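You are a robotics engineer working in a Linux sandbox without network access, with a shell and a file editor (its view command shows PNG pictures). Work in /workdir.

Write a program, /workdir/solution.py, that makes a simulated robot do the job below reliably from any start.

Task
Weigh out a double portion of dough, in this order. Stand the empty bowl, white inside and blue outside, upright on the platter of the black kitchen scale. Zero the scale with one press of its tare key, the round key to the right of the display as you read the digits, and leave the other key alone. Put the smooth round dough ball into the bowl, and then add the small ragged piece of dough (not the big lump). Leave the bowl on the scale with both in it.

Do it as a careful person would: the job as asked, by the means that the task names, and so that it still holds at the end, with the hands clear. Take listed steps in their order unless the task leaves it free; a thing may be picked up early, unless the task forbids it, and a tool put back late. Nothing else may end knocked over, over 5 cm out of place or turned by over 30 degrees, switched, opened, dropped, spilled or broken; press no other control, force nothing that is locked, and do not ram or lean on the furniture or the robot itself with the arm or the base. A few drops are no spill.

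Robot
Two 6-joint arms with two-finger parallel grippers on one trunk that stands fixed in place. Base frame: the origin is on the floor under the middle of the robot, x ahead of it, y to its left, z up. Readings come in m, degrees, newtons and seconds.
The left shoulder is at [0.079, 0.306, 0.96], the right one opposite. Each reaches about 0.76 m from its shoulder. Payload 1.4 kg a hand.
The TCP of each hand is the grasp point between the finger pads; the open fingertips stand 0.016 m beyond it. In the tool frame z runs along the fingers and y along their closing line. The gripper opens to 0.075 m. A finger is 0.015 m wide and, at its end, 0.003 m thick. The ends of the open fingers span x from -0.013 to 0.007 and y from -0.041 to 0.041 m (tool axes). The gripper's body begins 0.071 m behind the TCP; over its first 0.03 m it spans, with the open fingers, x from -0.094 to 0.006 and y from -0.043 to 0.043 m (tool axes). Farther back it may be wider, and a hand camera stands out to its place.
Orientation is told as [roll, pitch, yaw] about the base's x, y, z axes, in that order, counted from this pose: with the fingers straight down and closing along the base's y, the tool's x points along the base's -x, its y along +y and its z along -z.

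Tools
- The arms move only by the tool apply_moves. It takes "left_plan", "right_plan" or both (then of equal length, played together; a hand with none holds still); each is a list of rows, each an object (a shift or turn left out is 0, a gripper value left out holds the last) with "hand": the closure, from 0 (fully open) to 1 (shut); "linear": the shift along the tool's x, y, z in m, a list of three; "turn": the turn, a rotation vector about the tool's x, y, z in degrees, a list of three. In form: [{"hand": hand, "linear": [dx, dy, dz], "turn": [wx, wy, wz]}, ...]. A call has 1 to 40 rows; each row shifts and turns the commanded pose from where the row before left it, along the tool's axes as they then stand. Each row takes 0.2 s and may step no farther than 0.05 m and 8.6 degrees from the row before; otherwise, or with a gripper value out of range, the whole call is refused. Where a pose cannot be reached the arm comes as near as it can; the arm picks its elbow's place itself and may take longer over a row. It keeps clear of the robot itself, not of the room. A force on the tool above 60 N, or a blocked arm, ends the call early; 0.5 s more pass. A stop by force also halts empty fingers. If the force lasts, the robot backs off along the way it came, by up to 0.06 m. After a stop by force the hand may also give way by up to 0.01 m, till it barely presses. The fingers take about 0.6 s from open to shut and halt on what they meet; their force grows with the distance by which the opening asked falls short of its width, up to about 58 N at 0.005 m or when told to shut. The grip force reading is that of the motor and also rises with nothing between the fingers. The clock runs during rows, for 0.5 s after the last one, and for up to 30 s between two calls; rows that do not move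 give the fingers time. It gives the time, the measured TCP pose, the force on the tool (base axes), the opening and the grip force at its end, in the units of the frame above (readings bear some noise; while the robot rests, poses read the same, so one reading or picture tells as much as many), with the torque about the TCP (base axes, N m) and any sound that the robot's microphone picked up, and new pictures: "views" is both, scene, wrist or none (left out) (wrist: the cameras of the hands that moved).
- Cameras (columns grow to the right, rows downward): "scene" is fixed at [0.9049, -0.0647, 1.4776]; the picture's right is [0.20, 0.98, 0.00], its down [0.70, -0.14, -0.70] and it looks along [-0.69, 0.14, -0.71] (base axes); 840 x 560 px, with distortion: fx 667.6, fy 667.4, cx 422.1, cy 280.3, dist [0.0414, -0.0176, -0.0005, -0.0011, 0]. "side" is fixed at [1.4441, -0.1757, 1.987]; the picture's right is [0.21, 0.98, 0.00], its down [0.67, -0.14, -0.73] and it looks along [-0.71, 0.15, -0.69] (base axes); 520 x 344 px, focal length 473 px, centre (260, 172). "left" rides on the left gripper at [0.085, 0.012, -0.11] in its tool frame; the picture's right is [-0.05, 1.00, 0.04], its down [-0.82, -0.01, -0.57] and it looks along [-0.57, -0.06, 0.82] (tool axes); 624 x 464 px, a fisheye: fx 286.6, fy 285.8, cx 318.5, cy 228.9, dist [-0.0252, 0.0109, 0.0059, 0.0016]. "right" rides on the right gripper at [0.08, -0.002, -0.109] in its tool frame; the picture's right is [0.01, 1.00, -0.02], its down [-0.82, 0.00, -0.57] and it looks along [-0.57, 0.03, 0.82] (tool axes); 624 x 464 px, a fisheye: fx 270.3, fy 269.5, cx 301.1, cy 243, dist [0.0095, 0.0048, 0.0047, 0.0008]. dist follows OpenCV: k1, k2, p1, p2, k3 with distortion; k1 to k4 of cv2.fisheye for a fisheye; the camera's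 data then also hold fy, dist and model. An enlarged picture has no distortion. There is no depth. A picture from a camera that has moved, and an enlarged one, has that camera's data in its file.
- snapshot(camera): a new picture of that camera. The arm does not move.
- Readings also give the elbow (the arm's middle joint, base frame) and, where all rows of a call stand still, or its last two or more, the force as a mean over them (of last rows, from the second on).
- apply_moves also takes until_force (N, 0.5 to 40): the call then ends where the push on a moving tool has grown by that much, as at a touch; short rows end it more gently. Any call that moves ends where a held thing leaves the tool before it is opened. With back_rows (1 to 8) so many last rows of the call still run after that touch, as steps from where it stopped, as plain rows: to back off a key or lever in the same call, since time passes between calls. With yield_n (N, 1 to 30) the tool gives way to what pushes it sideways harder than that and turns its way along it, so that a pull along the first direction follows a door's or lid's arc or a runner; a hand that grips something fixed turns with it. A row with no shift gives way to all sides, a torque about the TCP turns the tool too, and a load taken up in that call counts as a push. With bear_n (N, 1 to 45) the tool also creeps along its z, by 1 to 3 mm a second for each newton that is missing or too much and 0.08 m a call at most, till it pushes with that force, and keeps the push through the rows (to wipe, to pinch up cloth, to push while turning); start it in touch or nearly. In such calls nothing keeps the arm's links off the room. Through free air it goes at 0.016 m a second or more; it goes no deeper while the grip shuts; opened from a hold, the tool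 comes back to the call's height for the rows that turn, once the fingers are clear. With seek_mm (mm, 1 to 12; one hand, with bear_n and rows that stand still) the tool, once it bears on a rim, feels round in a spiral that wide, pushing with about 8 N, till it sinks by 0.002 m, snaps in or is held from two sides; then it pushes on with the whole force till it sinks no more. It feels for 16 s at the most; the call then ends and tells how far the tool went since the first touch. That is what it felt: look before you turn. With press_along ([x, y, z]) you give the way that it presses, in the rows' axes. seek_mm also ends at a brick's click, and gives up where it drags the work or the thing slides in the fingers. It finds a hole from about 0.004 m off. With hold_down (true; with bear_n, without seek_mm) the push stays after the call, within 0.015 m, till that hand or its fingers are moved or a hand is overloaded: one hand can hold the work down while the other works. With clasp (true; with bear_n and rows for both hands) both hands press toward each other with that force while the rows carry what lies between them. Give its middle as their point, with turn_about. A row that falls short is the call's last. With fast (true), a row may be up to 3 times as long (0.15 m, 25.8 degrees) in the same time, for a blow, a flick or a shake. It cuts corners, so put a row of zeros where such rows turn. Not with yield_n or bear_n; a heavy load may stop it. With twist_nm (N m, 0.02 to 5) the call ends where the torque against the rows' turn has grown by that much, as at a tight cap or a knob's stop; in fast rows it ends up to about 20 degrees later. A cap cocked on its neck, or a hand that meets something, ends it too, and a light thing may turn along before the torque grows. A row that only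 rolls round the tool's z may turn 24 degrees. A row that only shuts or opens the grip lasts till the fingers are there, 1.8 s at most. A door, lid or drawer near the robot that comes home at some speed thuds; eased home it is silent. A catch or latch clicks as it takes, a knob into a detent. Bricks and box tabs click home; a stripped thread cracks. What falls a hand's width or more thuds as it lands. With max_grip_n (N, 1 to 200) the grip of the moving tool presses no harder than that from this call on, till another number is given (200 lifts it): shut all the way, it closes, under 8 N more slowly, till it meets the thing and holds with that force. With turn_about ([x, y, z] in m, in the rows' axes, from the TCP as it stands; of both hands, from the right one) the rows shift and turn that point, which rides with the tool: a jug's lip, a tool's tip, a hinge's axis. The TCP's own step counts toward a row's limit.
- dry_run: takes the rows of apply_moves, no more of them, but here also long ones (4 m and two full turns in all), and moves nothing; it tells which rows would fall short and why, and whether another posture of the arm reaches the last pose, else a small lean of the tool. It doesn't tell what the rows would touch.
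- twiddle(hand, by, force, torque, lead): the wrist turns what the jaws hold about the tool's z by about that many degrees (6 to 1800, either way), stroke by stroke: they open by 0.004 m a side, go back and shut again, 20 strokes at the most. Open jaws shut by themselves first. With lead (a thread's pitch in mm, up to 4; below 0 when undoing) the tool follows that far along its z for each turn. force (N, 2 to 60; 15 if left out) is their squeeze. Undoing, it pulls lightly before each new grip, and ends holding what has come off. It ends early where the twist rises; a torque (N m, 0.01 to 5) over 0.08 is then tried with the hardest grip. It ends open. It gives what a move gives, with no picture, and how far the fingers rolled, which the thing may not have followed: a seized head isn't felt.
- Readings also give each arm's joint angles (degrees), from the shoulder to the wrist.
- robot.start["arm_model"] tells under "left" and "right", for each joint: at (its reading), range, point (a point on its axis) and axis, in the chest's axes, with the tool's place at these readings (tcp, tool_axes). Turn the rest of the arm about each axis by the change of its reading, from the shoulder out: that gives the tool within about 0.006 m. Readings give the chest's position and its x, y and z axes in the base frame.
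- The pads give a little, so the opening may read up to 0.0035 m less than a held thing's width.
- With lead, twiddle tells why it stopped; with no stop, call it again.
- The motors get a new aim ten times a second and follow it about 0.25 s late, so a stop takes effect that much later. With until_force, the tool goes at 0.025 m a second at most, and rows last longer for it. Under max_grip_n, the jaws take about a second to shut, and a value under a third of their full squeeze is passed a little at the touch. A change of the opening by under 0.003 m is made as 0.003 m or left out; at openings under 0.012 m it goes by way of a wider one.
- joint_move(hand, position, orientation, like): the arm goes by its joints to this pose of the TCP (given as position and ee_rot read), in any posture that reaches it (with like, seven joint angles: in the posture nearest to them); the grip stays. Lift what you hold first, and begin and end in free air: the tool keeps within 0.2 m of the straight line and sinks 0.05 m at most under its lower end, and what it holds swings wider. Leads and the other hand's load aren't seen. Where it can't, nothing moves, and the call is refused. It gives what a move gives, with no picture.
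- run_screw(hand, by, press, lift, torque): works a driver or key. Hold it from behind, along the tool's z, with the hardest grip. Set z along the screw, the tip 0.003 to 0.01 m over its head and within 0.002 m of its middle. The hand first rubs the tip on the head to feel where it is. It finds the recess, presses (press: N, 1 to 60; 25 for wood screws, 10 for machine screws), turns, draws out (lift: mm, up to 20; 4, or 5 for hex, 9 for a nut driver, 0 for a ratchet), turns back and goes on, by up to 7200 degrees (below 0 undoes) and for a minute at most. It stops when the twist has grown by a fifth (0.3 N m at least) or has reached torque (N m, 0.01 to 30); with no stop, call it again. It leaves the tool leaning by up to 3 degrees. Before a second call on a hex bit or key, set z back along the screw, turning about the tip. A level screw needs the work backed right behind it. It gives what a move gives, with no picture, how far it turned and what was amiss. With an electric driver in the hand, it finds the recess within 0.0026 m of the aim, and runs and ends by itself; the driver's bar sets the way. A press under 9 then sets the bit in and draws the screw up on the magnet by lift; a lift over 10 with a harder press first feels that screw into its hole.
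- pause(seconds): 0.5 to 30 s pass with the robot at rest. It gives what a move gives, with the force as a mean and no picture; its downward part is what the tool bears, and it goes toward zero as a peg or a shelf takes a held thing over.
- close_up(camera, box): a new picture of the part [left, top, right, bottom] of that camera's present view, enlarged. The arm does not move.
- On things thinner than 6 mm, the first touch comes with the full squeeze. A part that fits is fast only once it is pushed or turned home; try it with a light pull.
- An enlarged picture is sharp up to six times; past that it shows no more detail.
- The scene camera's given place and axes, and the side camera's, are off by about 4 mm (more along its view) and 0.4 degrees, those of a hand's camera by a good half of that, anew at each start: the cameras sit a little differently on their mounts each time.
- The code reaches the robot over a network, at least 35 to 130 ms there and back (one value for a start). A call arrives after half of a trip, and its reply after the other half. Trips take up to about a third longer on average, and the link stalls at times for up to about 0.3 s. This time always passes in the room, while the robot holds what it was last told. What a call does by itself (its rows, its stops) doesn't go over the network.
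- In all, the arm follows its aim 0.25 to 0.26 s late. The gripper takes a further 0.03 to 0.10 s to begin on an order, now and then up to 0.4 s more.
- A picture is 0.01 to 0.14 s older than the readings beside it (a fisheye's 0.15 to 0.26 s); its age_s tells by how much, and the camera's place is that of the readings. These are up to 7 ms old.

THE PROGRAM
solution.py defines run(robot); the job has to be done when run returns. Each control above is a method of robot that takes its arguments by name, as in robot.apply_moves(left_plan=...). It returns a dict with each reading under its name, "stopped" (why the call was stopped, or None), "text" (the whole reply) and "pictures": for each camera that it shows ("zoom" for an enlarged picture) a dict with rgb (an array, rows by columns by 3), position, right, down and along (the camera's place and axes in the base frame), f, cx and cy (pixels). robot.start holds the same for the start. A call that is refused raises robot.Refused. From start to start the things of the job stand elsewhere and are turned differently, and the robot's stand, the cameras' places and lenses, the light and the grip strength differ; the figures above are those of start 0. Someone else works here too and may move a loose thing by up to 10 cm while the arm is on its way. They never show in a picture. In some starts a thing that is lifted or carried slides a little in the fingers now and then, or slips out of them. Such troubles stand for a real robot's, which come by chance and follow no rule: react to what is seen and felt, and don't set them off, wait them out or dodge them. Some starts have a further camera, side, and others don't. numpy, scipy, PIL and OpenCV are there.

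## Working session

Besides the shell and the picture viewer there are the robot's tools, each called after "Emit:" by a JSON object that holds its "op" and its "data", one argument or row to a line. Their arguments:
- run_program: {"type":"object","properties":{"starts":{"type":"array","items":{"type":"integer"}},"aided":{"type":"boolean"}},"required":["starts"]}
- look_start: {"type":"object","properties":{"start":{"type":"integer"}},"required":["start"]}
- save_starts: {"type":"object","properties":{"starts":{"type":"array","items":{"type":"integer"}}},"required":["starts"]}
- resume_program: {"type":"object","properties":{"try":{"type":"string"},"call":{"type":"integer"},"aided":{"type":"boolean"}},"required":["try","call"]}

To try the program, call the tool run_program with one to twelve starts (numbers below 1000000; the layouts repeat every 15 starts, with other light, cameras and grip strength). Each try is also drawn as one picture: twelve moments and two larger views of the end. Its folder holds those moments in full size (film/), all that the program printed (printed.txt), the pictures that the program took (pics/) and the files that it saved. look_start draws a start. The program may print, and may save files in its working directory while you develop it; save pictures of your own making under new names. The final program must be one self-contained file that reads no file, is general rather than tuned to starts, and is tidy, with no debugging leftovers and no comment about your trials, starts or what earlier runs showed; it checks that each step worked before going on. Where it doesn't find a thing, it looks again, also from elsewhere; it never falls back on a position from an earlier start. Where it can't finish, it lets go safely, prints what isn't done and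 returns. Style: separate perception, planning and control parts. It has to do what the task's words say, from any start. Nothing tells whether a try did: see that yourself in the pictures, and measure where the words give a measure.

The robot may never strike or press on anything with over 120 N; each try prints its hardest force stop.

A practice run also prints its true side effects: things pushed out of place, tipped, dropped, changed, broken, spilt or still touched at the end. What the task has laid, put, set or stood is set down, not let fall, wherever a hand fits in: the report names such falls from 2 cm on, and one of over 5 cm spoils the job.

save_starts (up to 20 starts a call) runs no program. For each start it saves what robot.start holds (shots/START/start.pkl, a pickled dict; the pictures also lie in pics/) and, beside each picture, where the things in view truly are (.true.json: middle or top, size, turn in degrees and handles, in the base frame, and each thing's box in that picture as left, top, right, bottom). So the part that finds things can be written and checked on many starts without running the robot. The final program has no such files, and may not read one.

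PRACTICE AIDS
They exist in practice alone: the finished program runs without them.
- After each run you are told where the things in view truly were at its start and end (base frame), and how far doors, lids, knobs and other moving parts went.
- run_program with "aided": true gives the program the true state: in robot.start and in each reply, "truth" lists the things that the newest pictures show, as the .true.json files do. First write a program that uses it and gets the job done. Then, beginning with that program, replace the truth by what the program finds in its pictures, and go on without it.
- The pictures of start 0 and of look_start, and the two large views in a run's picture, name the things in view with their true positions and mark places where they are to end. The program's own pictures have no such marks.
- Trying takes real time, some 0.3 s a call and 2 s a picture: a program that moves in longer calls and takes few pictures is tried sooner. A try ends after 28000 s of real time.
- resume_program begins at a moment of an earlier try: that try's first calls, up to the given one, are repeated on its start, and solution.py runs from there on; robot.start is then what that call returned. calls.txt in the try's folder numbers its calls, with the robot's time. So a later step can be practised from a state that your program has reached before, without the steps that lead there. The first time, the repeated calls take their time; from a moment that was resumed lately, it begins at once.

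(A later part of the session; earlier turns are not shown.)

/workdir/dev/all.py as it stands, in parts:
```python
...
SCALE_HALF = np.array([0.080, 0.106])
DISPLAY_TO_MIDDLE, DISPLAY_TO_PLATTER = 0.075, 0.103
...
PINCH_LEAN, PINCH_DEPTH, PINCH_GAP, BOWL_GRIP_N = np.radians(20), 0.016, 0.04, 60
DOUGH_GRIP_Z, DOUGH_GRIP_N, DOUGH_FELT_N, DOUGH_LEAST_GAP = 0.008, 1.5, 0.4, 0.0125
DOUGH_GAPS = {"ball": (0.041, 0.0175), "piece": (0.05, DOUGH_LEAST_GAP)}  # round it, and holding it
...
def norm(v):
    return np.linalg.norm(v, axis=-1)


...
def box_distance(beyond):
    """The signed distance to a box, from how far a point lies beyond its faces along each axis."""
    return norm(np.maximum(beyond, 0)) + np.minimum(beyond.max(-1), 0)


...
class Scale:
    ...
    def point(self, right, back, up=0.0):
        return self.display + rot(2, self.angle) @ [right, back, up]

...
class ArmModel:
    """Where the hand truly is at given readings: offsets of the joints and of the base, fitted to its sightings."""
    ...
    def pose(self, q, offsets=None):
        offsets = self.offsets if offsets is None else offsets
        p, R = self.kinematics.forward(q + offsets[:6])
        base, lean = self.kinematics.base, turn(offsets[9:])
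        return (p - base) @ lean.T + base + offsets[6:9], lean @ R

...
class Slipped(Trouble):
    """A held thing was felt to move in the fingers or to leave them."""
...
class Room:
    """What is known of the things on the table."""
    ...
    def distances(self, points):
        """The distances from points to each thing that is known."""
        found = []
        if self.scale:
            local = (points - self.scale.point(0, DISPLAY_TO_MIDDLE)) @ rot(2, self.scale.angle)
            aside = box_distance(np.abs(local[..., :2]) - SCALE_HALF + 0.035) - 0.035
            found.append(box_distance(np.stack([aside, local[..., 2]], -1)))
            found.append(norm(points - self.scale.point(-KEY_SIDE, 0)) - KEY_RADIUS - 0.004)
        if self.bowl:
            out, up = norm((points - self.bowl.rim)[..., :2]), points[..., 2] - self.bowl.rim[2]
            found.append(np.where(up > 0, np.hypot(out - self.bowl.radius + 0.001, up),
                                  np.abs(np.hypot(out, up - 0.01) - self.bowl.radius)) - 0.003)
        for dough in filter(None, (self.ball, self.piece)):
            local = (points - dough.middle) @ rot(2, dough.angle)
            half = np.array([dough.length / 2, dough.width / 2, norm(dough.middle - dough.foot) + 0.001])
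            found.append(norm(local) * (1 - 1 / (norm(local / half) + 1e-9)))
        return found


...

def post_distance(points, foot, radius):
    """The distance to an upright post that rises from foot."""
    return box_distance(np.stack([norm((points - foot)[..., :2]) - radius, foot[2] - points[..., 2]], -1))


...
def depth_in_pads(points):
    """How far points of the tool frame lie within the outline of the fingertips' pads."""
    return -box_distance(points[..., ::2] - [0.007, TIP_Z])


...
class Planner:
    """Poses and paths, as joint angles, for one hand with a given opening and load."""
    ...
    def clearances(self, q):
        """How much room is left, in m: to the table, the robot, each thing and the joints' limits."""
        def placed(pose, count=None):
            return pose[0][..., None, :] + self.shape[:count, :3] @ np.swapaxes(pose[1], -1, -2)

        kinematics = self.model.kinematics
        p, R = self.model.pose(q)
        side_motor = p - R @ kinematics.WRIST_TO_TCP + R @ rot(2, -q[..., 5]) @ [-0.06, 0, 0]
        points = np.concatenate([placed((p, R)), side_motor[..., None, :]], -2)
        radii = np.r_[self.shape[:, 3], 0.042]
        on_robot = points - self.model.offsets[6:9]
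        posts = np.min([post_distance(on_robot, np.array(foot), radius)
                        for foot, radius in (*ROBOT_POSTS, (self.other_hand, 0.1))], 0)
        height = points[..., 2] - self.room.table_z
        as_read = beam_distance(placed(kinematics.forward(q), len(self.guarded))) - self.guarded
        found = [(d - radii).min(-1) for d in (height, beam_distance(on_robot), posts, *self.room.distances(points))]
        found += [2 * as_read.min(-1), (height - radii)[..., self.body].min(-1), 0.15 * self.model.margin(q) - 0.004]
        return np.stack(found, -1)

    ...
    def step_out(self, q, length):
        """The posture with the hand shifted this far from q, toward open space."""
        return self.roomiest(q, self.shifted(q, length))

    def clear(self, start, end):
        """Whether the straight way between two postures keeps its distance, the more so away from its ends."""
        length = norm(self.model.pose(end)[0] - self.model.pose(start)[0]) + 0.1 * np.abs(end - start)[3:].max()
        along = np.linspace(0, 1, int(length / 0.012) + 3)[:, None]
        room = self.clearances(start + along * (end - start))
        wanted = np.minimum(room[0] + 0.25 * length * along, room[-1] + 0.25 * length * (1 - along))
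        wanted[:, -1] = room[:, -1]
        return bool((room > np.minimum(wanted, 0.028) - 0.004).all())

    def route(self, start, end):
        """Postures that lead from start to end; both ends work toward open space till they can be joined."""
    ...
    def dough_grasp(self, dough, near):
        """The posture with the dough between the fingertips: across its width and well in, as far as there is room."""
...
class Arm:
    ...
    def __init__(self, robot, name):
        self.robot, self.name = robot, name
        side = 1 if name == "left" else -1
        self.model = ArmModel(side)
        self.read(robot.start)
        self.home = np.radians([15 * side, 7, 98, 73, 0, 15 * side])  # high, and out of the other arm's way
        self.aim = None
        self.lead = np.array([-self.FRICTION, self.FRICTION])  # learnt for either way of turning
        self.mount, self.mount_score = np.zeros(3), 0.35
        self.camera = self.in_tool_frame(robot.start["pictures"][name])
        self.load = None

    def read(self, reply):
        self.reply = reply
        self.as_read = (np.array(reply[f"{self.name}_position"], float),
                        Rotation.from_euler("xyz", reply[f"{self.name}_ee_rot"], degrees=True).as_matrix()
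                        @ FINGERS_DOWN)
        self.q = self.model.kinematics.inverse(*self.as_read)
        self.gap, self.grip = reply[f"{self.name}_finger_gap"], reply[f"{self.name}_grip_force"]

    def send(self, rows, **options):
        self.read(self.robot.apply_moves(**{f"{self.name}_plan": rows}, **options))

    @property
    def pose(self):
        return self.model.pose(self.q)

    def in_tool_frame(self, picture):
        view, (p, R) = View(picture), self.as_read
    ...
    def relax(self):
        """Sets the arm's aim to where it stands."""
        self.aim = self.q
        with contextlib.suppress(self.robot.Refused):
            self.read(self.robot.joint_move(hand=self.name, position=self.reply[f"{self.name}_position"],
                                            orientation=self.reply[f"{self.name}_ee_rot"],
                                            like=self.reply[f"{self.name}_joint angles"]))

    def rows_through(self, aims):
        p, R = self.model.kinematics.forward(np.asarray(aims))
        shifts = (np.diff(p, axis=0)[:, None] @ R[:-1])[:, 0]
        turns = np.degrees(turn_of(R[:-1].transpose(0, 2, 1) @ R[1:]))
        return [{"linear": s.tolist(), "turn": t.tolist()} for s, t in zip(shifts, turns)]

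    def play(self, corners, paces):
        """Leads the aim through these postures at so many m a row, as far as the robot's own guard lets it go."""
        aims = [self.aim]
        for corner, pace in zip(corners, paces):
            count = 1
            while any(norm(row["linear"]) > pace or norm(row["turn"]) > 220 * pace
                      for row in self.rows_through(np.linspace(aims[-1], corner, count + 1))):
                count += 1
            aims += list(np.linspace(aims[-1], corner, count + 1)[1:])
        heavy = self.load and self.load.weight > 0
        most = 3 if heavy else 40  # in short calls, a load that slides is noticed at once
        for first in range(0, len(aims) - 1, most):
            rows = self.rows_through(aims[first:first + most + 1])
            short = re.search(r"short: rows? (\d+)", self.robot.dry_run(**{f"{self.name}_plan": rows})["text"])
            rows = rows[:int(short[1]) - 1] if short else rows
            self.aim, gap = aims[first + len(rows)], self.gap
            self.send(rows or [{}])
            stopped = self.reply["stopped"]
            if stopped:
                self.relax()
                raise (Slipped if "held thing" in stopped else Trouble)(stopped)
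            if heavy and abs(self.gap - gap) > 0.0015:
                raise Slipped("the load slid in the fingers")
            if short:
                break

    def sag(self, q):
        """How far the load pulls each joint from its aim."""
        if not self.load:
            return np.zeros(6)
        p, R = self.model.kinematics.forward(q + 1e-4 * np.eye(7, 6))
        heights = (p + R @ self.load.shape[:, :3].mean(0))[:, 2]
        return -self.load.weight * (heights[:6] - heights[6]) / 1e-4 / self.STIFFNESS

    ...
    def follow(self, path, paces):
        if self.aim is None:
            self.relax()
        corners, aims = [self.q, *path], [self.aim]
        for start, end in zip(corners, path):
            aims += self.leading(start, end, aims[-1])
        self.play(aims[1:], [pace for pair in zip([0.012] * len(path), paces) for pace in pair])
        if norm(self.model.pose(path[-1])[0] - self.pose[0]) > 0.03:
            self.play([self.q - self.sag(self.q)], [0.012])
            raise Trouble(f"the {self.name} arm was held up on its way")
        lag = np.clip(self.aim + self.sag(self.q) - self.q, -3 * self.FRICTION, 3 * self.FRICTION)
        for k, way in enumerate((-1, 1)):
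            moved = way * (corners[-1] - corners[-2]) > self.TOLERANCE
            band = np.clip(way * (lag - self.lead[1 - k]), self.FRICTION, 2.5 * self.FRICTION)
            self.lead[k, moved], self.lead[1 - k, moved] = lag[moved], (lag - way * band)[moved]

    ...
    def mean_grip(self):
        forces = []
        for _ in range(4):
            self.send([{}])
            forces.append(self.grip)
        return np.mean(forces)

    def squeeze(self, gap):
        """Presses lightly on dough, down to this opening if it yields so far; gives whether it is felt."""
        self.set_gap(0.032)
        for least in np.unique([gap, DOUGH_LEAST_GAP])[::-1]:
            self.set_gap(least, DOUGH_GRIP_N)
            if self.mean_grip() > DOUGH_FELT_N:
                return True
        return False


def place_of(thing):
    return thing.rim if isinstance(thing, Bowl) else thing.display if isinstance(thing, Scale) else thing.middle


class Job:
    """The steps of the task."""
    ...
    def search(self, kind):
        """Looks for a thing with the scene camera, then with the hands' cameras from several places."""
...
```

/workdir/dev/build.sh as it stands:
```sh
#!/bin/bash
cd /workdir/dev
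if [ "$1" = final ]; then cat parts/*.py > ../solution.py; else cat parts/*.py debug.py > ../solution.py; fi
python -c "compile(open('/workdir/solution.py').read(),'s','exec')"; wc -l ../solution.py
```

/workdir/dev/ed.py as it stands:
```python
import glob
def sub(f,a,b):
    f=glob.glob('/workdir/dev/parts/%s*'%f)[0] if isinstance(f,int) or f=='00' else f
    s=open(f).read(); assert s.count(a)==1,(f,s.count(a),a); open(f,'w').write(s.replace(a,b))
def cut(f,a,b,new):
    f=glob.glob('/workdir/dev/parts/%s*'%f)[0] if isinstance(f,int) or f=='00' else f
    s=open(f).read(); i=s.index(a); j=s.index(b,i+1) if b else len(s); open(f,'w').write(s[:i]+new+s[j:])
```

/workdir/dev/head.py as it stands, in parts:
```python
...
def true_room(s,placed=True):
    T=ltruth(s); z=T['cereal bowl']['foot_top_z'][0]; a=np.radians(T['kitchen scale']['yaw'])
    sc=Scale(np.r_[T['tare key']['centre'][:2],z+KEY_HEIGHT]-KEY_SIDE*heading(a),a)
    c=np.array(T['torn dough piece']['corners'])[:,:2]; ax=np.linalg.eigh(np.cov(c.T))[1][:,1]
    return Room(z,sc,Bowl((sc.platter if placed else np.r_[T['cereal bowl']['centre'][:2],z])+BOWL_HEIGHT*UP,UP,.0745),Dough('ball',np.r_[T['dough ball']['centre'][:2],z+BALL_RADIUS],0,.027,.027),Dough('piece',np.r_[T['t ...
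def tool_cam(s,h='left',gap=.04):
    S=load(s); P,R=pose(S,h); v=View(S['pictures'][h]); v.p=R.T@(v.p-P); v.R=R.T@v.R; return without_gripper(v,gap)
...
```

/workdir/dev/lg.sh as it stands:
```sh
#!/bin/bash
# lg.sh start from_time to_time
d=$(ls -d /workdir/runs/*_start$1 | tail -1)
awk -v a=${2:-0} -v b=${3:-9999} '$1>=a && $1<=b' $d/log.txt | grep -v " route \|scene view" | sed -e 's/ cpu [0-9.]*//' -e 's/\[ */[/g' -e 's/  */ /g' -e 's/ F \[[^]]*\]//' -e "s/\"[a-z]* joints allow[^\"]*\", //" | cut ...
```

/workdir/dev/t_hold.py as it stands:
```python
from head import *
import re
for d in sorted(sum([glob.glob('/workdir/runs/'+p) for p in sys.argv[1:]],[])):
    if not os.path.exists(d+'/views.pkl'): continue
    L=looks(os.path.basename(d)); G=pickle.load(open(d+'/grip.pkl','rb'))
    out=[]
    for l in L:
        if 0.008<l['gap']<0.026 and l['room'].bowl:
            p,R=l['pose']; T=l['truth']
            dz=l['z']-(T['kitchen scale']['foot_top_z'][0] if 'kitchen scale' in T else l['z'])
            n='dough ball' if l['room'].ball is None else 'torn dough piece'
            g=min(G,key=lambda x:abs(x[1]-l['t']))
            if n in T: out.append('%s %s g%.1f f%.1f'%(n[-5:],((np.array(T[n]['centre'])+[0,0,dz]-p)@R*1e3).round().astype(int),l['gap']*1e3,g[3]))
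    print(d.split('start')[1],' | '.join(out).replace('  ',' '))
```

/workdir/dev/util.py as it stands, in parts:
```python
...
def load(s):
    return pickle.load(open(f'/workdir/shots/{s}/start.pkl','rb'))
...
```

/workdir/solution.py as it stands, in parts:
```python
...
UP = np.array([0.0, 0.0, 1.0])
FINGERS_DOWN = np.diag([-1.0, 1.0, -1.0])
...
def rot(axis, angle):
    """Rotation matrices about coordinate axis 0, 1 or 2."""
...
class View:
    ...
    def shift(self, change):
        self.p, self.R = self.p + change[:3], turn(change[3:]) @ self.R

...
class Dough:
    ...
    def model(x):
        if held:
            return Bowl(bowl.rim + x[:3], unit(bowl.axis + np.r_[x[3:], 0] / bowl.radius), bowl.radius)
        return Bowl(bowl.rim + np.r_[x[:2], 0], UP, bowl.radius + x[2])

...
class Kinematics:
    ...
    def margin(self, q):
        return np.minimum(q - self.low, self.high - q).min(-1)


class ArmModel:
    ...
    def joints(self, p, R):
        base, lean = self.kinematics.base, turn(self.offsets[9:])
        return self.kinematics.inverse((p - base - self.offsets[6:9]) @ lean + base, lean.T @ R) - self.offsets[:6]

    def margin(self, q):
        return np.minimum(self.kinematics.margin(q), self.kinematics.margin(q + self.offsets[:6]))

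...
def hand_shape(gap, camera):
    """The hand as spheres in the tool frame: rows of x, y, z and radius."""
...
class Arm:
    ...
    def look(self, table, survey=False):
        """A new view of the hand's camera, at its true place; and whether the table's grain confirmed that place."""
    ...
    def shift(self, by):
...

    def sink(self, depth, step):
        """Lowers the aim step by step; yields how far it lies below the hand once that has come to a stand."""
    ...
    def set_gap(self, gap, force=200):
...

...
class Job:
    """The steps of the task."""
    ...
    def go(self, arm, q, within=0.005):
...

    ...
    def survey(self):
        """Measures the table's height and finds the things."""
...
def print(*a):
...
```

```bash
cd /workdir/dev; cat > x1.py <<'E'


def run(robot):
    job=Job(robot); job.survey(); arm=job.left; z=job.table.z
    arm.set_gap(0.041)
    for tilt,spin in ((20,0),(38,0),(52,0),(48,25),(48,-25),(50,50),(50,-50),(55,75),(55,-75)):
        R=rot(1,np.radians(tilt))@FINGERS_DOWN@rot(2,np.radians(spin))
        sh=hand_shape(arm.gap,arm.camera); low=((sh[:,:3]@R.T)[:,2]-sh[:,3]).min()
        p=np.array([.30,.36,z-low+.016]); q=arm.model.joints(p,R)
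        if arm.model.margin(q)<0.03: print(tilt,spin,'limit'); continue
        try:
            job.go(arm,q,.002); ok=arm.look(job.table)[1]; job.go(arm,arm.model.joints(p,R),.002)
            hit=False
            for pr in arm.sink(.035,.002):
                if pr>.006: hit=True; break
            def low():
                P,R=arm.pose; h=(P+sh[:,:3]@R.T)[:,2]-sh[:,3]-z; return round(h.min()*1e3,1),(sh[h.argmin()]*1e3).round().tolist()
            a=low(); ok2=arm.look(job.table)[1]
            print(tilt,spin,ok,ok2,hit,a,low()[0],arm.reply['left_force'])
            arm.shift(.04*UP)
        except Trouble as e: print(tilt,spin,e)
E
cat parts/*.py x1.py > ../solution.py; grep -c "held thing left" ../runs/034_*/log.txt | sed 's/.*start//' | tr '\n' ' '; ./lg.sh 63 100 135
```

```text
30/log.txt:0 50/log.txt:2 56/log.txt:2 57/log.txt:2 58/log.txt:2 61/log.txt:2 62/log.txt:2 63/log.txt:2 64/log.txt:2 65/log.txt:2 103.2 #89 arrived [-0.3 -0.5 -0. ] gap 0.041 0.1
103.2 #89 depth 5.9 [1.1 -0.3 10. ]
104.2 #90 grip 0.032 0.0
106.4 #92 grip 0.0194 1.5
107.3 #93 TEXT ['stopped in row 1 (left hand): the held thing left the tool; the commanded pose is now the measured one']
115.9 #98 truth moved dough ball [0.144, 0.438, 0.743] None
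115.9 #98 arrived [-0.1 1. 0.6] gap 0.0184 0.0
117.1 #99 look 11 left ok area 0.094 jump [-2.3 -0.8 1.4] tcp [286.4 464.7 99.8]
117.1 #99 find ball hand [139.9 440.4 741.3] err [-4.1 2.4 -1.7] score 0.77
117.1 #99 PRINT Trouble: the dough ball stayed on the table.
117.1 #99 == withdraw
123.1 #101 arrived [-0.3 -1.9 -1.1] gap 0.0151 0.0
123.1 #101 == search bowl
123.1 #102 find bowl scene [352.6 244.6 824.8] err [-2.4 2.6 33.8] score 1.00
123.1 #102 == search scale
123.1 #103 find scale scene [241.2 275.2 750.8] err [0.2 2.2 0.8] score 1.87
123.1 #103 == add_dough ball
123.1 #103 == readings
123.1 #103 plan look [-1 21 99 66 0 -18] ypr [14 9 0] clear [157 173 135 135 140 63 272 243 350 206 47]
127.0 #105 arrived [-0. -0.9 -1. ] gap 0.0158 0.0
128.3 #106 look 12 left ok area 0.126 jump [2.4 2.3 0. ] tcp [349.6 282.9 172.6]
128.3 #106 find bowl hand [351.8 245.3 824.8] err [-3.2 3.3 33.8] score 1.00
128.3 #106 find scale hand [239.6 276. 750.8] err [-1.4 3. 0.8] score 1.87
128.3 #106 find bowl hand [351.8 245.3 824.8] err [-3.2 3.3 33.8] score 1.00
128.3 #106 contents 0 0
128.3 #106 tens_change 0.11
128.3 #106 plan look [9 39 82 64 -5 23] ypr [-18 7 0] clear [110 204 224 109 133 76 277 211 406 160 56]
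132.5 #108 arrived [0.4 -0.4 0.9] gap 0.0151 0.0
133.7 #109 look 13 left ok area 0.057 jump [-0.1 -3.2 0.2] tcp [420.3 387.5 127.6]
133.7 #109 find bowl hand [352.2 245.2 824.8] err [-2.8 3.2 33.8] score 1.00
133.7 #109 find scale hand [240.4 276.8 750.8] err [-0.6 3.8 0.8] score 1.87
133.7 #109 find bowl hand [352.2 245.2 824.8] err [-2.8 3.2 33.8] score 1.00
133.7 #109 contents 0 0
133.7 #109 tens_change 0.12
133.7 #109 plan look [23 -4 103 70 2 19] ypr [1 -10 0] clear [252 176 82 230 222 178 271 246 349 315 40]
```

Emit:
{"op": "run_program", "data": {
  "starts": [46,54],
  "aided": true
}}

```text
start 46: the program ran to its end; ended at 153 s after 206 calls; force stops 0; side effects: none; picture: runs/035_start46/film.png
truly, at the start (base frame, m): cereal bowl middle [0.281, -0.326, 0.75], turned 104.0 degrees; scale platter top [0.293, -0.077, 0.744], turned 169.0 degrees; tare key middle [0.267, 0.034, 0.737], slid to -0.0 (shut 0.0, open 0.002); dough ball middle [0.279, 0.186, 0.729]; torn dough piece middle [0.377, 0.168, 0.724]; power key middle [0.359, 0.015, 0.737], slid to -0.0 (shut 0.0, open 0.002); kitchen scale middle [0.299, -0.047, 0.73], turned 169.0 degrees; ball tray middle [0.589, -0.326, 0.725], turned 84.0 degrees; dough lump middle [0.657, 0.182, 0.742]; dough tray middle [0.66, 0.15, 0.725], turned 82.0 degrees
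truly, at the end (base frame, m): cereal bowl middle [0.281, -0.326, 0.75], turned 104.0 degrees; scale platter top [0.293, -0.077, 0.744], turned 169.0 degrees; tare key middle [0.267, 0.034, 0.737], slid to -0.0 (shut 0.0, open 0.002); dough ball middle [0.279, 0.186, 0.729]; torn dough piece middle [0.377, 0.168, 0.724]; power key middle [0.359, 0.015, 0.737], slid to -0.0 (shut 0.0, open 0.002); ball tray middle [0.589, -0.326, 0.725], turned 84.0 degrees; dough lump middle [0.657, 0.182, 0.742]; kitchen scale middle [0.299, -0.047, 0.73], turned 169.0 degrees; dough tray middle [0.66, 0.15, 0.725], turned 82.0 degrees
truly, parts that move: tare key slides from 0 (shut) to 2 (open) mm: -0 at the start, -0 to -0 on the way, -0 at the end; power key slides from 0 (shut) to 2 (open) mm: -0 at the start, -0 to -0 on the way, -0 at the end
20 0 True True True (np.float64(0.9), [-5.0, -24.0, 16.0, 0.0]) 1.6 [-1.6, 0.7, 6.2]
38 0 True True True (np.float64(1.6), [-5.0, 24.0, 16.0, 0.0]) 1.8 [-3.8, -1.7, 4.0]
52 0 limit
48 25 True True True (np.float64(2.1), [-90.0, 44.0, -53.0, 0.0]) 2.3 [-3.7, 0.4, 4.3]
48 -25 True True True (np.float64(2.1), [-90.0, -44.0, -53.0, 0.0]) 2.3 [-5.2, -2.3, 4.3]
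50 50 True True True (np.float64(1.0), [-90.0, 44.0, -53.0, 0.0]) 1.1 [-4.6, 0.6, 5.3]
50 -50 True True True (np.float64(1.2), [-90.0, -44.0, -53.0, 0.0]) 1.7 [-3.8, -0.7, 4.5]
55 75 limit
55 -75 limit

start 54: the program ran to its end; ended at 191 s after 262 calls; force stops 0; side effects: none; picture: runs/035_start54/film.png
truly, at the start (base frame, m): cereal bowl middle [0.262, -0.304, 0.744], turned 97.0 degrees; scale platter top [0.339, -0.098, 0.738], turned -171.0 degrees; tare key middle [0.277, -0.002, 0.731], slid to -0.0 (shut 0.0, open 0.002); dough ball middle [0.279, 0.142, 0.723]; torn dough piece middle [0.378, 0.139, 0.718]; power key middle [0.37, 0.012, 0.731], slid to -0.0 (shut 0.0, open 0.002); kitchen scale middle [0.334, -0.068, 0.724], turned -171.0 degrees
truly, at the end (base frame, m): cereal bowl middle [0.262, -0.304, 0.744], turned 97.0 degrees; scale platter top [0.339, -0.098, 0.738], turned -171.0 degrees; tare key middle [0.277, -0.002, 0.731], slid to -0.0 (shut 0.0, open 0.002); dough ball middle [0.279, 0.142, 0.723]; torn dough piece middle [0.378, 0.139, 0.718]; power key middle [0.37, 0.012, 0.731], slid to -0.0 (shut 0.0, open 0.002); kitchen scale middle [0.334, -0.068, 0.724], turned -171.0 degrees; dough lump middle [0.653, 0.194, 0.736]; dough tray middle [0.661, 0.163, 0.718], turned 90.0 degrees; ball tray middle [0.661, -0.318, 0.718], turned 93.0 degrees
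truly, parts that move: tare key slides from 0 (shut) to 2 (open) mm: -0 at the start, -0 to -0 on the way, -0 at the end; power key slides from 0 (shut) to 2 (open) mm: -0 at the start, -0 to -0 on the way, -0 at the end
20 0 True True True (np.float64(0.3), [-5.0, -24.0, 16.0, 0.0]) 0.7 [-2.1, -0.8, 5.1]
38 0 True True True (np.float64(0.9), [-5.0, -24.0, 16.0, 0.0]) 1.1 [-3.2, -0.6, 4.8]
52 0 True True True (np.float64(2.0), [-90.0, 45.0, -53.0, 0.0]) 2.2 [-3.0, -0.5, 3.6]
48 25 True True True (np.float64(0.8), [-90.0, 45.0, -53.0, 0.0]) 1.3 [-4.0, -0.3, 5.0]
48 -25 True True True (np.float64(0.5), [-90.0, -45.0, -53.0, 0.0]) 0.9 [-5.1, -1.2, 5.1]
50 50 True True True (np.float64(0.1), [-90.0, 45.0, -53.0, 0.0]) 0.5 [-4.6, 0.3, 5.3]
50 -50 True True True (np.float64(0.5), [-90.0, -45.0, -53.0, 0.0]) 0.6 [-3.6, -1.9, 4.3]
55 75 False False True (np.float64(-0.3), [-5.0, 24.0, 16.0, 0.0]) -0.2 [-2.7, 0.3, 4.5]
55 -75 limit
```

```bash
cd /workdir/dev; cat > t_tr.py <<'E'
import pickle,glob,sys
for d in sorted(sum([glob.glob('/workdir/runs/'+p) for p in sys.argv[1:]],[])):
    G=pickle.load(open(d+'/grip.pkl','rb')); cur=[]
    for x in G+[('left',0,1,0,0,0,9)]:
        if x[0]!='left': continue
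        if .0085<x[2]<.028 and (cur or x[6]<.04): cur.append('%s%.1f/%.1f'%('*' if x[5] else '^' if x[4] else '',x[2]*1e3,x[3]))
        elif cur: print(d[-2:],' '.join(cur[:17])); cur=[]
E
python t_tr.py '034*'; python t_hold.py '034*'| sed 's/\[ */[/g; s/  */ /g'
```

```text
50 *20.4/0.6 16.8/2.1 16.8/1.8 16.8/1.2 16.5/1.0 16.5/1.0 ^16.5/0.4 ^16.5/1.1 ^16.5/1.0 ^16.5/0.8 ^16.5/0.9 16.5/0.5
50 *19.2/1.4 18.9/1.0 15.3/1.8 15.3/1.2 15.3/1.0 15.3/0.9 ^11.4/2.6 ^11.4/1.0 ^11.4/1.2 ^11.4/1.3 ^11.4/0.8 ^11.4/0.6 11.4/1.6
56 *19.9/1.7 16.0/1.8 16.0/1.4 16.0/1.5 16.0/0.9 16.0/1.3 ^16.0/1.3 ^16.0/1.2 ^16.0/1.2 ^16.0/1.0 ^16.0/0.7 16.0/0.5
56 *19.3/0.7 15.4/1.1 15.4/1.1 15.4/1.1 15.4/1.1 15.4/0.9 ^11.8/1.9 ^11.5/0.8 ^11.5/1.0 ^11.5/1.2 ^11.5/0.8 ^11.5/1.0 11.5/0.9
57 *17.9/1.6 17.9/1.7 17.9/0.9 17.9/1.3 17.9/1.6 17.9/1.4 17.7/0.0
57 *20.0/0.9 16.3/2.1 16.1/1.6 16.1/1.1 16.1/1.0 16.1/1.4 16.1/1.1 16.1/0.8 16.1/1.2 16.1/1.0 16.1/1.0 16.1/0.9 16.1/1.0 16.1/0.7 16.1/1.1 16.1/1.1 16.1/0.9
58 *20.5/1.0 16.9/1.9 16.6/1.0 16.6/1.3 16.6/1.2 16.6/1.2 ^16.6/0.9 ^16.6/0.3 ^16.6/1.0 ^16.6/1.2 ^16.6/0.7 ^16.6/0.2 16.6/0.9
58 *20.2/1.2 16.2/1.6 16.2/1.2 16.2/1.5 12.6/2.4 12.6/1.7 ^12.2/0.8 ^12.2/0.8 ^12.2/0.7 ^12.2/0.9 ^12.2/0.6 12.2/1.4
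61 *19.4/1.1 19.4/0.6 16.3/0.0 15.6/1.2 15.6/1.2 15.6/0.7 ^15.6/0.9 ^15.6/0.8 ^15.6/0.6 ^15.6/1.0 ^15.6/0.5 15.6/0.6
61 *19.0/1.4 15.3/1.2 15.3/0.8 15.3/1.6 11.9/2.9 11.6/3.1 ^11.6/1.2 ^11.6/1.1 ^11.6/0.8 ^11.6/0.9 ^11.6/1.3 ^11.6/1.4 ^11.6/0.8 11.6/1.0
62 *19.5/1.8 19.3/1.2 15.8/2.0 15.8/1.2 16.0/1.2 16.0/1.2 ^15.8/0.7 ^15.8/1.1 ^15.8/0.9 ^15.8/1.1 ^15.8/0.9 15.8/0.5
62 *20.2/0.6 16.6/2.1 16.4/1.0 16.4/1.3 12.8/2.9 12.6/2.1 ^12.6/1.3 ^12.6/0.6 ^12.6/0.9 ^12.6/0.8 ^12.6/0.8 ^12.6/0.4 12.6/1.3
63 *19.4/1.9 19.4/1.5 15.8/2.2 15.8/1.6 15.8/1.7 15.8/1.0 ^18.4/0.0 ^15.5/0.0 15.1/0.0 15.8/0.0 15.1/0.1 15.1/0.0 15.1/0.0 15.1/0.0 15.1/0.0 18.4/0.1 15.1/0.1
63 *17.3/0.3 17.3/1.0 17.3/0.3 17.3/0.1 17.3/0.9 17.3/0.9 ^17.3/0.2 ^17.3/0.2 ^17.3/0.7 ^17.3/0.0 ^17.3/0.4 17.3/0.1
63 *19.8/1.0 15.8/1.3 15.8/1.3 15.8/0.7 15.1/1.6 15.1/0.6 ^11.2/1.9 ^11.2/1.3 ^11.2/1.8 ^11.2/1.5 ^11.2/0.9 ^11.2/1.0 11.2/1.0
64 *20.5/0.8 16.9/2.0 16.6/1.7 16.6/1.3 16.6/1.1 16.6/1.1 ^16.6/1.3 ^16.6/0.9 ^16.6/0.7 ^16.6/0.4 ^16.6/1.0 16.6/0.7
64 *19.1/1.2 15.5/1.9 15.1/1.4 15.1/1.4 15.1/1.0 15.1/1.2 ^11.5/2.5 ^11.5/1.2 ^11.5/0.8 ^11.2/0.8 ^11.2/1.4 ^11.5/1.1 ^11.5/1.9 11.5/1.6
65 *20.7/0.7 17.0/2.2 17.0/1.6 16.7/1.2 16.7/0.9 16.7/1.0 ^16.7/0.5 ^16.7/0.8 ^16.7/0.8 ^16.7/0.8 ^16.7/1.1 16.7/0.3
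65 *19.0/0.8 15.3/1.3 15.3/1.4 15.3/1.2 15.3/0.9 11.6/2.5 ^11.6/1.2 ^11.6/2.0 ^11.6/1.3 ^11.6/1.2 ^11.6/1.2 ^11.6/1.1 11.6/0.8
30 
50 ball [3 -1 8] g16.5 f1.1 | ball [3 -1 7] g16.5 f0.8 | piece [-4 -1 13] g11.4 f1.2 | piece [-3 0 13] g11.4 f0.8
56 ball [3 -2 7] g16.0 f1.2 | ball [0 -3 7] g16.0 f1.0 | piece [-2 -4 11] g11.5 f1.0 | piece [-3 -2 12] g11.5 f0.8
57 
58 ball [-2 2 10] g16.6 f0.3 | ball [-1 1 11] g16.6 f1.2 | piece [-3 0 9] g12.2 f0.8 | piece [-2 -1 10] g12.2 f0.9
61 ball [-4 1 6] g15.6 f0.8 | ball [-3 2 8] g15.6 f1.0 | piece [-3 2 12] g11.6 f1.1 | piece [0 2 12] g11.6 f0.9
62 ball [3 -1 6] g15.8 f1.1 | ball [1 -4 6] g15.8 f1.1 | piece [-4 -4 9] g12.6 f0.9 | piece [-9 -3 11] g12.6 f0.8
63 ball [5 144 87] g15.5 f0.0 | piece [55 205 174] g15.1 f0.1 | piece [196 9 144] g15.1 f0.0 | piece [115 55 248] g15.1 f0.0 | piece [-17 -74 81] g15.1 f0.1 | ball [-8 -2 3] g17.3 f0.2 | ball [-9 0 2] g17.3 f0.0 | piece [-4 -1 10] g11.2 f1.8 | piece [-5 -2 10] g11.2 f0.9
64 ball [0 2 8] g16.6 f0.9 | ball [0 0 8] g16.6 f0.4 | piece [-2 0 9] g11.5 f0.8 | piece [0 0 9] g11.2 f1.4
65 ball [1 -1 8] g16.7 f0.8 | ball [1 -2 8] g16.7 f0.8 | piece [-1 -3 13] g11.6 f2.0 | piece [0 -1 13] g11.6 f1.2
```

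```bash
cd /workdir/dev; cat > e9.py <<'E'
from ed import *
cut('00','DOUGH_GRIP_Z, DOUGH',None,'''DOUGH_GRIP_Z, DOUGH_GRIP_N = 0.008, 0.6
DOUGH_GAPS = {"ball": (0.041, 0.0215), "piece": (0.05, 0.018)}  # round it, and the widest that holds it


''')
cut(60,'    def squeeze(self, gap):',None,'''    def squeeze(self, gap):
        """Closes on dough in small steps, past this opening and on till it bears up; gives whether it does."""
        self.set_gap(gap + 0.011)
        force = 0.0
        for _ in range(14):
            self.set_gap(self.gap - 0.0031)
            if self.gap < gap:
                self.set_gap(self.gap)  # dough doesn't spring back, so the fingers must not give up any overshoot
                force = self.mean_grip()
                if force > DOUGH_GRIP_N or self.gap < 0.0125:
                    break
        return force > DOUGH_GRIP_N / 2


''')
cut(60,'''        heavy = self.load and''','''    def sag(''','''        heavy = self.load and self.load.weight > 0
        most = 3 if heavy else 40  # in short calls, a load that slides is noticed at once
        for first in range(1, len(aims), most):
            wanted, gap = aims[first:first + most], self.gap
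            allowed = [self.aim, *self.allowed(wanted)]
            self.aim = allowed[-1]
            self.send(self.rows_through(allowed) if len(allowed) > 1 else [{}])
            if self.stopped:
                raise (Slipped if "held thing" in self.stopped else Trouble)(self.stopped)
            if heavy and abs(self.gap - gap) > 0.0015:
                raise Slipped("the load slid in the fingers")
            if allowed[-1] is not wanted[-1]:
                break

''')
sub(60,'''    def play(self, corners, paces):''','''    def allowed(self, aims):
        """The aims up to the first that the robot's guard bars. A hand that is too near already steps out at once."""
        text = self.robot.dry_run(**{f"{self.name}_plan": self.rows_through([self.aim, *aims])})["text"]
        short = re.search(r"short: rows? (\\d+)", text)
        if not short or int(short[1]) > 1:
            return aims[:int(short[1]) - 1] if short else aims
        if len(aims) > 1 and self.within_pace([self.aim, aims[1]], 0.025):
            return self.allowed(aims[1:])
        return []

    def within_pace(self, aims, pace):
        return all(norm(row["linear"]) <= pace and norm(row["turn"]) <= 220 * pace for row in self.rows_through(aims))

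    def play(self, corners, paces):''')
sub(60,'''            while any(norm(row["linear"]) > pace or norm(row["turn"]) > 220 * pace
                      for row in self.rows_through(np.linspace(aims[-1], corner, count + 1))):
''','''            while not self.within_pace(np.linspace(aims[-1], corner, count + 1), pace):
''')
sub(60,'''        self.read(self.robot.apply_moves(**{f"{self.name}_plan": rows}, **options))
''','''        self.read(self.robot.apply_moves(**{f"{self.name}_plan": rows}, **options))
        self.stopped = self.reply["stopped"]
        if self.stopped:
            reply = self.reply
            self.relax()
            self.reply = reply
''')
sub(60,'''        self.aim = None
''','''        self.aim = self.stopped = None
''')
E
python e9.py; cat t_f1.py t_f3.py; grep -h "TEXT.*out of reach" ../runs/034_start57/log.txt | head -1 | cut -c1-600
```

```text
from head import *
def planner_at(l,side=1,other=(.3,-.35,.96),load=None):
    m=ArmModel(side); m.offsets=l['offsets']; cam=tool_cam(0); cam.p,cam.R=l['cam']
    return Planner(m,cam,l['room'],np.array(other),l['gap'],load)
if __name__=='__main__':
    l=looks('029_start25')[5]; pl=planner_at(l,-1,(.3,.39,.96)); S=load(25)
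    home=pl.model.kinematics.inverse(*pose(S,'right')); print(S['left_position'],np.degrees(home)); pl.other_hand=np.array(S['left_position'])+[.02,0,-.016]
    q=l['q']; print((pl.clearances(home)*1e3).round())
    for i in range(8):
        print(np.degrees(q).round(),pl.model.pose(q)[0],(pl.clearances(q)*1e3).round(),pl.clear(q,home)); q=pl.step_out(q,.03,i>0)
from t_f1 import *
for d in sorted(glob.glob('../runs/%s/log.txt'%sys.argv[1])):
    r=d.split('/')[2]; ts=[float(x.split()[0]) for x in open(d) if 'DRY left' in x and "robot's body" in x]
    if not ts: continue
    L=looks(r); F=pickle.load(open('../runs/%s/joints.pkl'%r,'rb')); K=Kinematics(1); last=-99
    for t in ts:
        if t-last<15: continue
        last=t; l=[l for l in L if l['t']<=t+.05][-1]; pl=planner_at(l); aim=[f for f in F if f[1]>t+.05][0][2]; p,R=K.forward(aim)
        W=p+pl.shape[:,:3]@R.T; dd=beam_distance(W)-pl.shape[:,3]; c=pl.shape[:,0]>.02
        print(r,t,np.degrees(aim).round(),*['%.1f %s %s'%(dd[m].min()*1e3,(pl.shape[m][dd[m].argmin(),:3]*1e3).round(),W[m][dd[m].argmin()].round(3)) for m in (c,~c)])
145.8 #132    TEXT ["left hand out of reach, approached as far as the arm can: row 2 (row 2: the arm would meet the robot's body; short by 0.003 m and 0.0 degrees)", "left joints allow a turn about the tool's z of: [0.0, 0.0]"]
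```

```bash
cd /workdir/dev; cat > e9.py <<'E'
from ed import *
sub(60,'''        self.stopped = self.reply["stopped"]
        if self.stopped:
            reply = self.reply
            self.relax()
            self.reply = reply
''','''        if self.reply["stopped"]:
            self.aim = self.q
        if self.reply["stopped"] or "out of reach" in self.reply["text"]:
            self.aim_known = False
''')
sub(60,'''        self.aim = self.stopped = None
''','''        self.aim, self.aim_known = self.q, False
''')
sub(60,'''        self.aim = self.q
        with contextlib''','''        with contextlib''')
sub(60,'''                                            like=self.reply[f"{self.name}_joint angles"]))
''','''                                            like=self.reply[f"{self.name}_joint angles"]))
            self.aim, self.aim_known = stand, True
''')
sub(60,'''        """Sets the arm's aim to where it stands."""
''','''        """Sets the arm's aim to where it stands."""
        stand = self.q
''')
sub(60,'''        if self.aim is None:''','''        if not self.aim_known:''')
sub(60,'''            if self.stopped:
                raise (Slipped if "held thing" in self.stopped else Trouble)(self.stopped)
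''','''            stopped = self.reply["stopped"]
            if stopped:
                raise (Slipped if "held thing" in stopped else Trouble)(stopped)
''')
E
python e9.py; cat > t_cl.py <<'E'
from head import *
D=Room.distances
for s in (2,3,6,7,11,12,13,14):
    rm=true_room(s); m=ArmModel(1); home=np.radians([15,7,98,73,0,15])
    for a,b in ((0,0),(.004,.004)):
        def dist(self,p,a=a,b=b):
            f=D(self,p); f[0]=f[0]-a; f[-1]=f[-1]+b; return f
        Room.distances=dist
        pl=Planner(m,tool_cam(s),rm,np.array([.3,-.35,.96]),.041)
        try: q=pl.dough_grasp(rm.ball,home)
        except NoRoom: print(s,'none'); continue
        Room.distances=D; p,R=m.pose(q)
        print(s,rm.ball.middle[:2],Rotation.from_matrix(R@FINGERS_DOWN).as_euler('ZYX',degrees=True).round(),(pl.clearances(q)*1e3).round().astype(int),round(depth_in_pads((rm.ball.grip_point-p)@R)*1e3,1))
E
python t_cl.py
```

```text
2 [0.169 0.208] [16. 26.  1.] [ 3 13 48 25 63 47  8 13 23 28 91] 7.3
2 [0.169 0.208] [17. 26.  0.] [ 4 13 47 27 64 52  8 12 21 28 90] 7.4
3 [0.142 0.404] [53. 32. -4.] [  4  10  51  96 113 150   8   7   9  15 111] 5.6
3 [0.142 0.404] [53. 33. -4.] [  4  11  52  96 113 150   8   6  10  15 110] 5.6
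6 [0.156 0.272] [34. 31.  3.] [  3   8  16  51  69 117   8   8   9  17  86] 7.1
6 [0.156 0.272] [34. 33.  3.] [  3  10  18  51  69 119   8   6  12  14  90] 6.8
7 [0.172 0.234] [44. 30.  1.] [  7   7  50  56  73 109   8  14  10  25  78] 4.3
7 [0.172 0.234] [44. 30.  1.] [  7   7  49  57  74 112   8  13  10  24  78] 4.2
11 [0.149 0.39 ] [ 4. 30. -0.] [  6   8  47  11  38  72   8  10  12  22 101] 5.5
11 [0.149 0.39 ] [ 7. 30.  1.] [  4   7  46  15  38  78   8   8  10  21 103] 6.4
12 [0.147 0.316] [ 3. 36. -1.] [  5  12  15   6  26  27   8  12  20  11 101] 5.9
12 [0.147 0.316] [ 6. 35. -0.] [ 4 10 11  9 30 34  8  9 14 12 99] 7.0
13 [0.182 0.246] [39. 30.  1.] [  7   8  41  55  73 114   8  14  11  24  90] 4.3
13 [0.182 0.246] [39. 30.  1.] [  6   8  41  55  73 114   8  13  11  24  91] 4.5
14 [0.136 0.281] [27. 34. 14.] [ 4  2 14 25 39 52  7  6  1  7 94] 4.0
14 [0.136 0.281] [31. 34. 14.] [ 4  3 14 33 48 65  7  4  1  7 92] 4.0
```

```bash
cd /workdir/dev; cat > e9.py <<'E'
from ed import *
sub(50,'''            local = (points - self.scale.point(0, DISPLAY_TO_MIDDLE)) @ rot(2, self.scale.angle)
            aside = box_distance(np.abs(local[..., :2]) - SCALE_HALF + 0.035) - 0.035
            found.append(box_distance(np.stack([aside, local[..., 2]], -1)))
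''','''            found.append(scale_distance(points, self.scale))
''')
sub(50,'''def post_distance(''','''def scale_distance(points, scale):
    local = (points - scale.point(0, DISPLAY_TO_MIDDLE)) @ rot(2, scale.angle)
    aside = box_distance(np.abs(local[..., :2]) - SCALE_HALF + 0.035) - 0.035
    return box_distance(np.stack([aside, local[..., 2]], -1))


def post_distance(''')
sub(50,'''        found += [2 * as_read''','''        if self.room.scale:  # the fingers' heels are placed less surely than their tips
            found.append((scale_distance(points[..., self.body, :], self.room.scale) - radii[self.body]).min(-1) - 0.006)
        found += [2 * as_read''')
sub(50,'''(room > np.minimum(wanted, 0.028) - 0.004)''','''(room > np.minimum(wanted, 0.028) - np.clip(0.2 * wanted, 0.002, 0.004))''')
E
python e9.py; cat > t_cl.py <<'E'
from head import *
for s in (2,3,6,7,11,12,13,14):
    rm=true_room(s); m=ArmModel(1); home=np.radians([15,7,98,73,0,15])
    pl=Planner(m,tool_cam(s),rm,np.array([.3,-.35,.96]),.041)
    q=pl.dough_grasp(rm.ball,home); p,R=m.pose(q); so=pl.step_out(q,.03); path=[so,*pl.route(so,q)]
    print(s,Rotation.from_matrix(R@FINGERS_DOWN).as_euler('ZYX',degrees=True).round(),(pl.clearances(q)*1e3).round().astype(int),round(depth_in_pads((rm.ball.grip_point-p)@R)*1e3,1))
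    print('   way',len(path),((m.pose(so)[0]-p)*1e3).round(),(np.min([pl.clearances(np.linspace(a,b,10)).min(0) for a,b in zip(path,path[1:])],0)*1e3).round().astype(int))
E
python t_cl.py
```

```text
2 [17. 26.  1.] [ 3 13 48 27 65 51  8 13 21 20 28 89] 7.2
   way 3 [13.  8. 26.] [ 3 13 48 27 65 51  7 13 21 20 28 89]
3 [53. 32. -4.] [  4  11  51  96 113 150   8   8  90  10  15 111] 5.2
   way 3 [11. 18. 21.] [  4  11  51  96 113 150   7   8  90  10  15  92]
6 [34. 32.  3.] [  2   9  19  51  69 117   8   6  45  12  14  89] 7.0
   way 3 [23. 13. 15.] [  2   8  19  51  68 114   7   6  45   5  14  89]
7 [43. 30.  1.] [  7   7  50  55  72 108   8  13  49   9  24  79] 4.5
   way 3 [22. 13. 15.] [  7   7  50  54  71 108   6  13  48   8  24  79]
11 [ 8. 31.  0.] [  5   8  47  16  39  82   8   7  10   9  21 104] 5.8
   way 3 [18. 11. 21.] [  5   8  47  16  38  78   5   7  10   9  21 104]
12 [ 7. 35. -0.] [  6  12  13  10  32  37   8   8   4  13  13 100] 5.4
   way 3 [18. 11. 21.] [  6  12  13   7  32  37   6   8   1  13  13 100]
13 [39. 29.  1.] [  7   8  39  56  73 115   8  14  50  11  25  89] 4.2
   way 3 [13.  8. 26.] [  7   8  39  56  73 115   7  14  50  11  25  89]
14 [37. 34. 16.] [ 2  4 20 39 53 75  8  3 33  3  4 95] 3.9
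   way 3 [25. 14.  8.] [ 2  4 20 39 53 75  7  3 33 -2  4 95]
```

```bash
cd /workdir/dev; ./build.sh
```

```text
1875 ../solution.py
```

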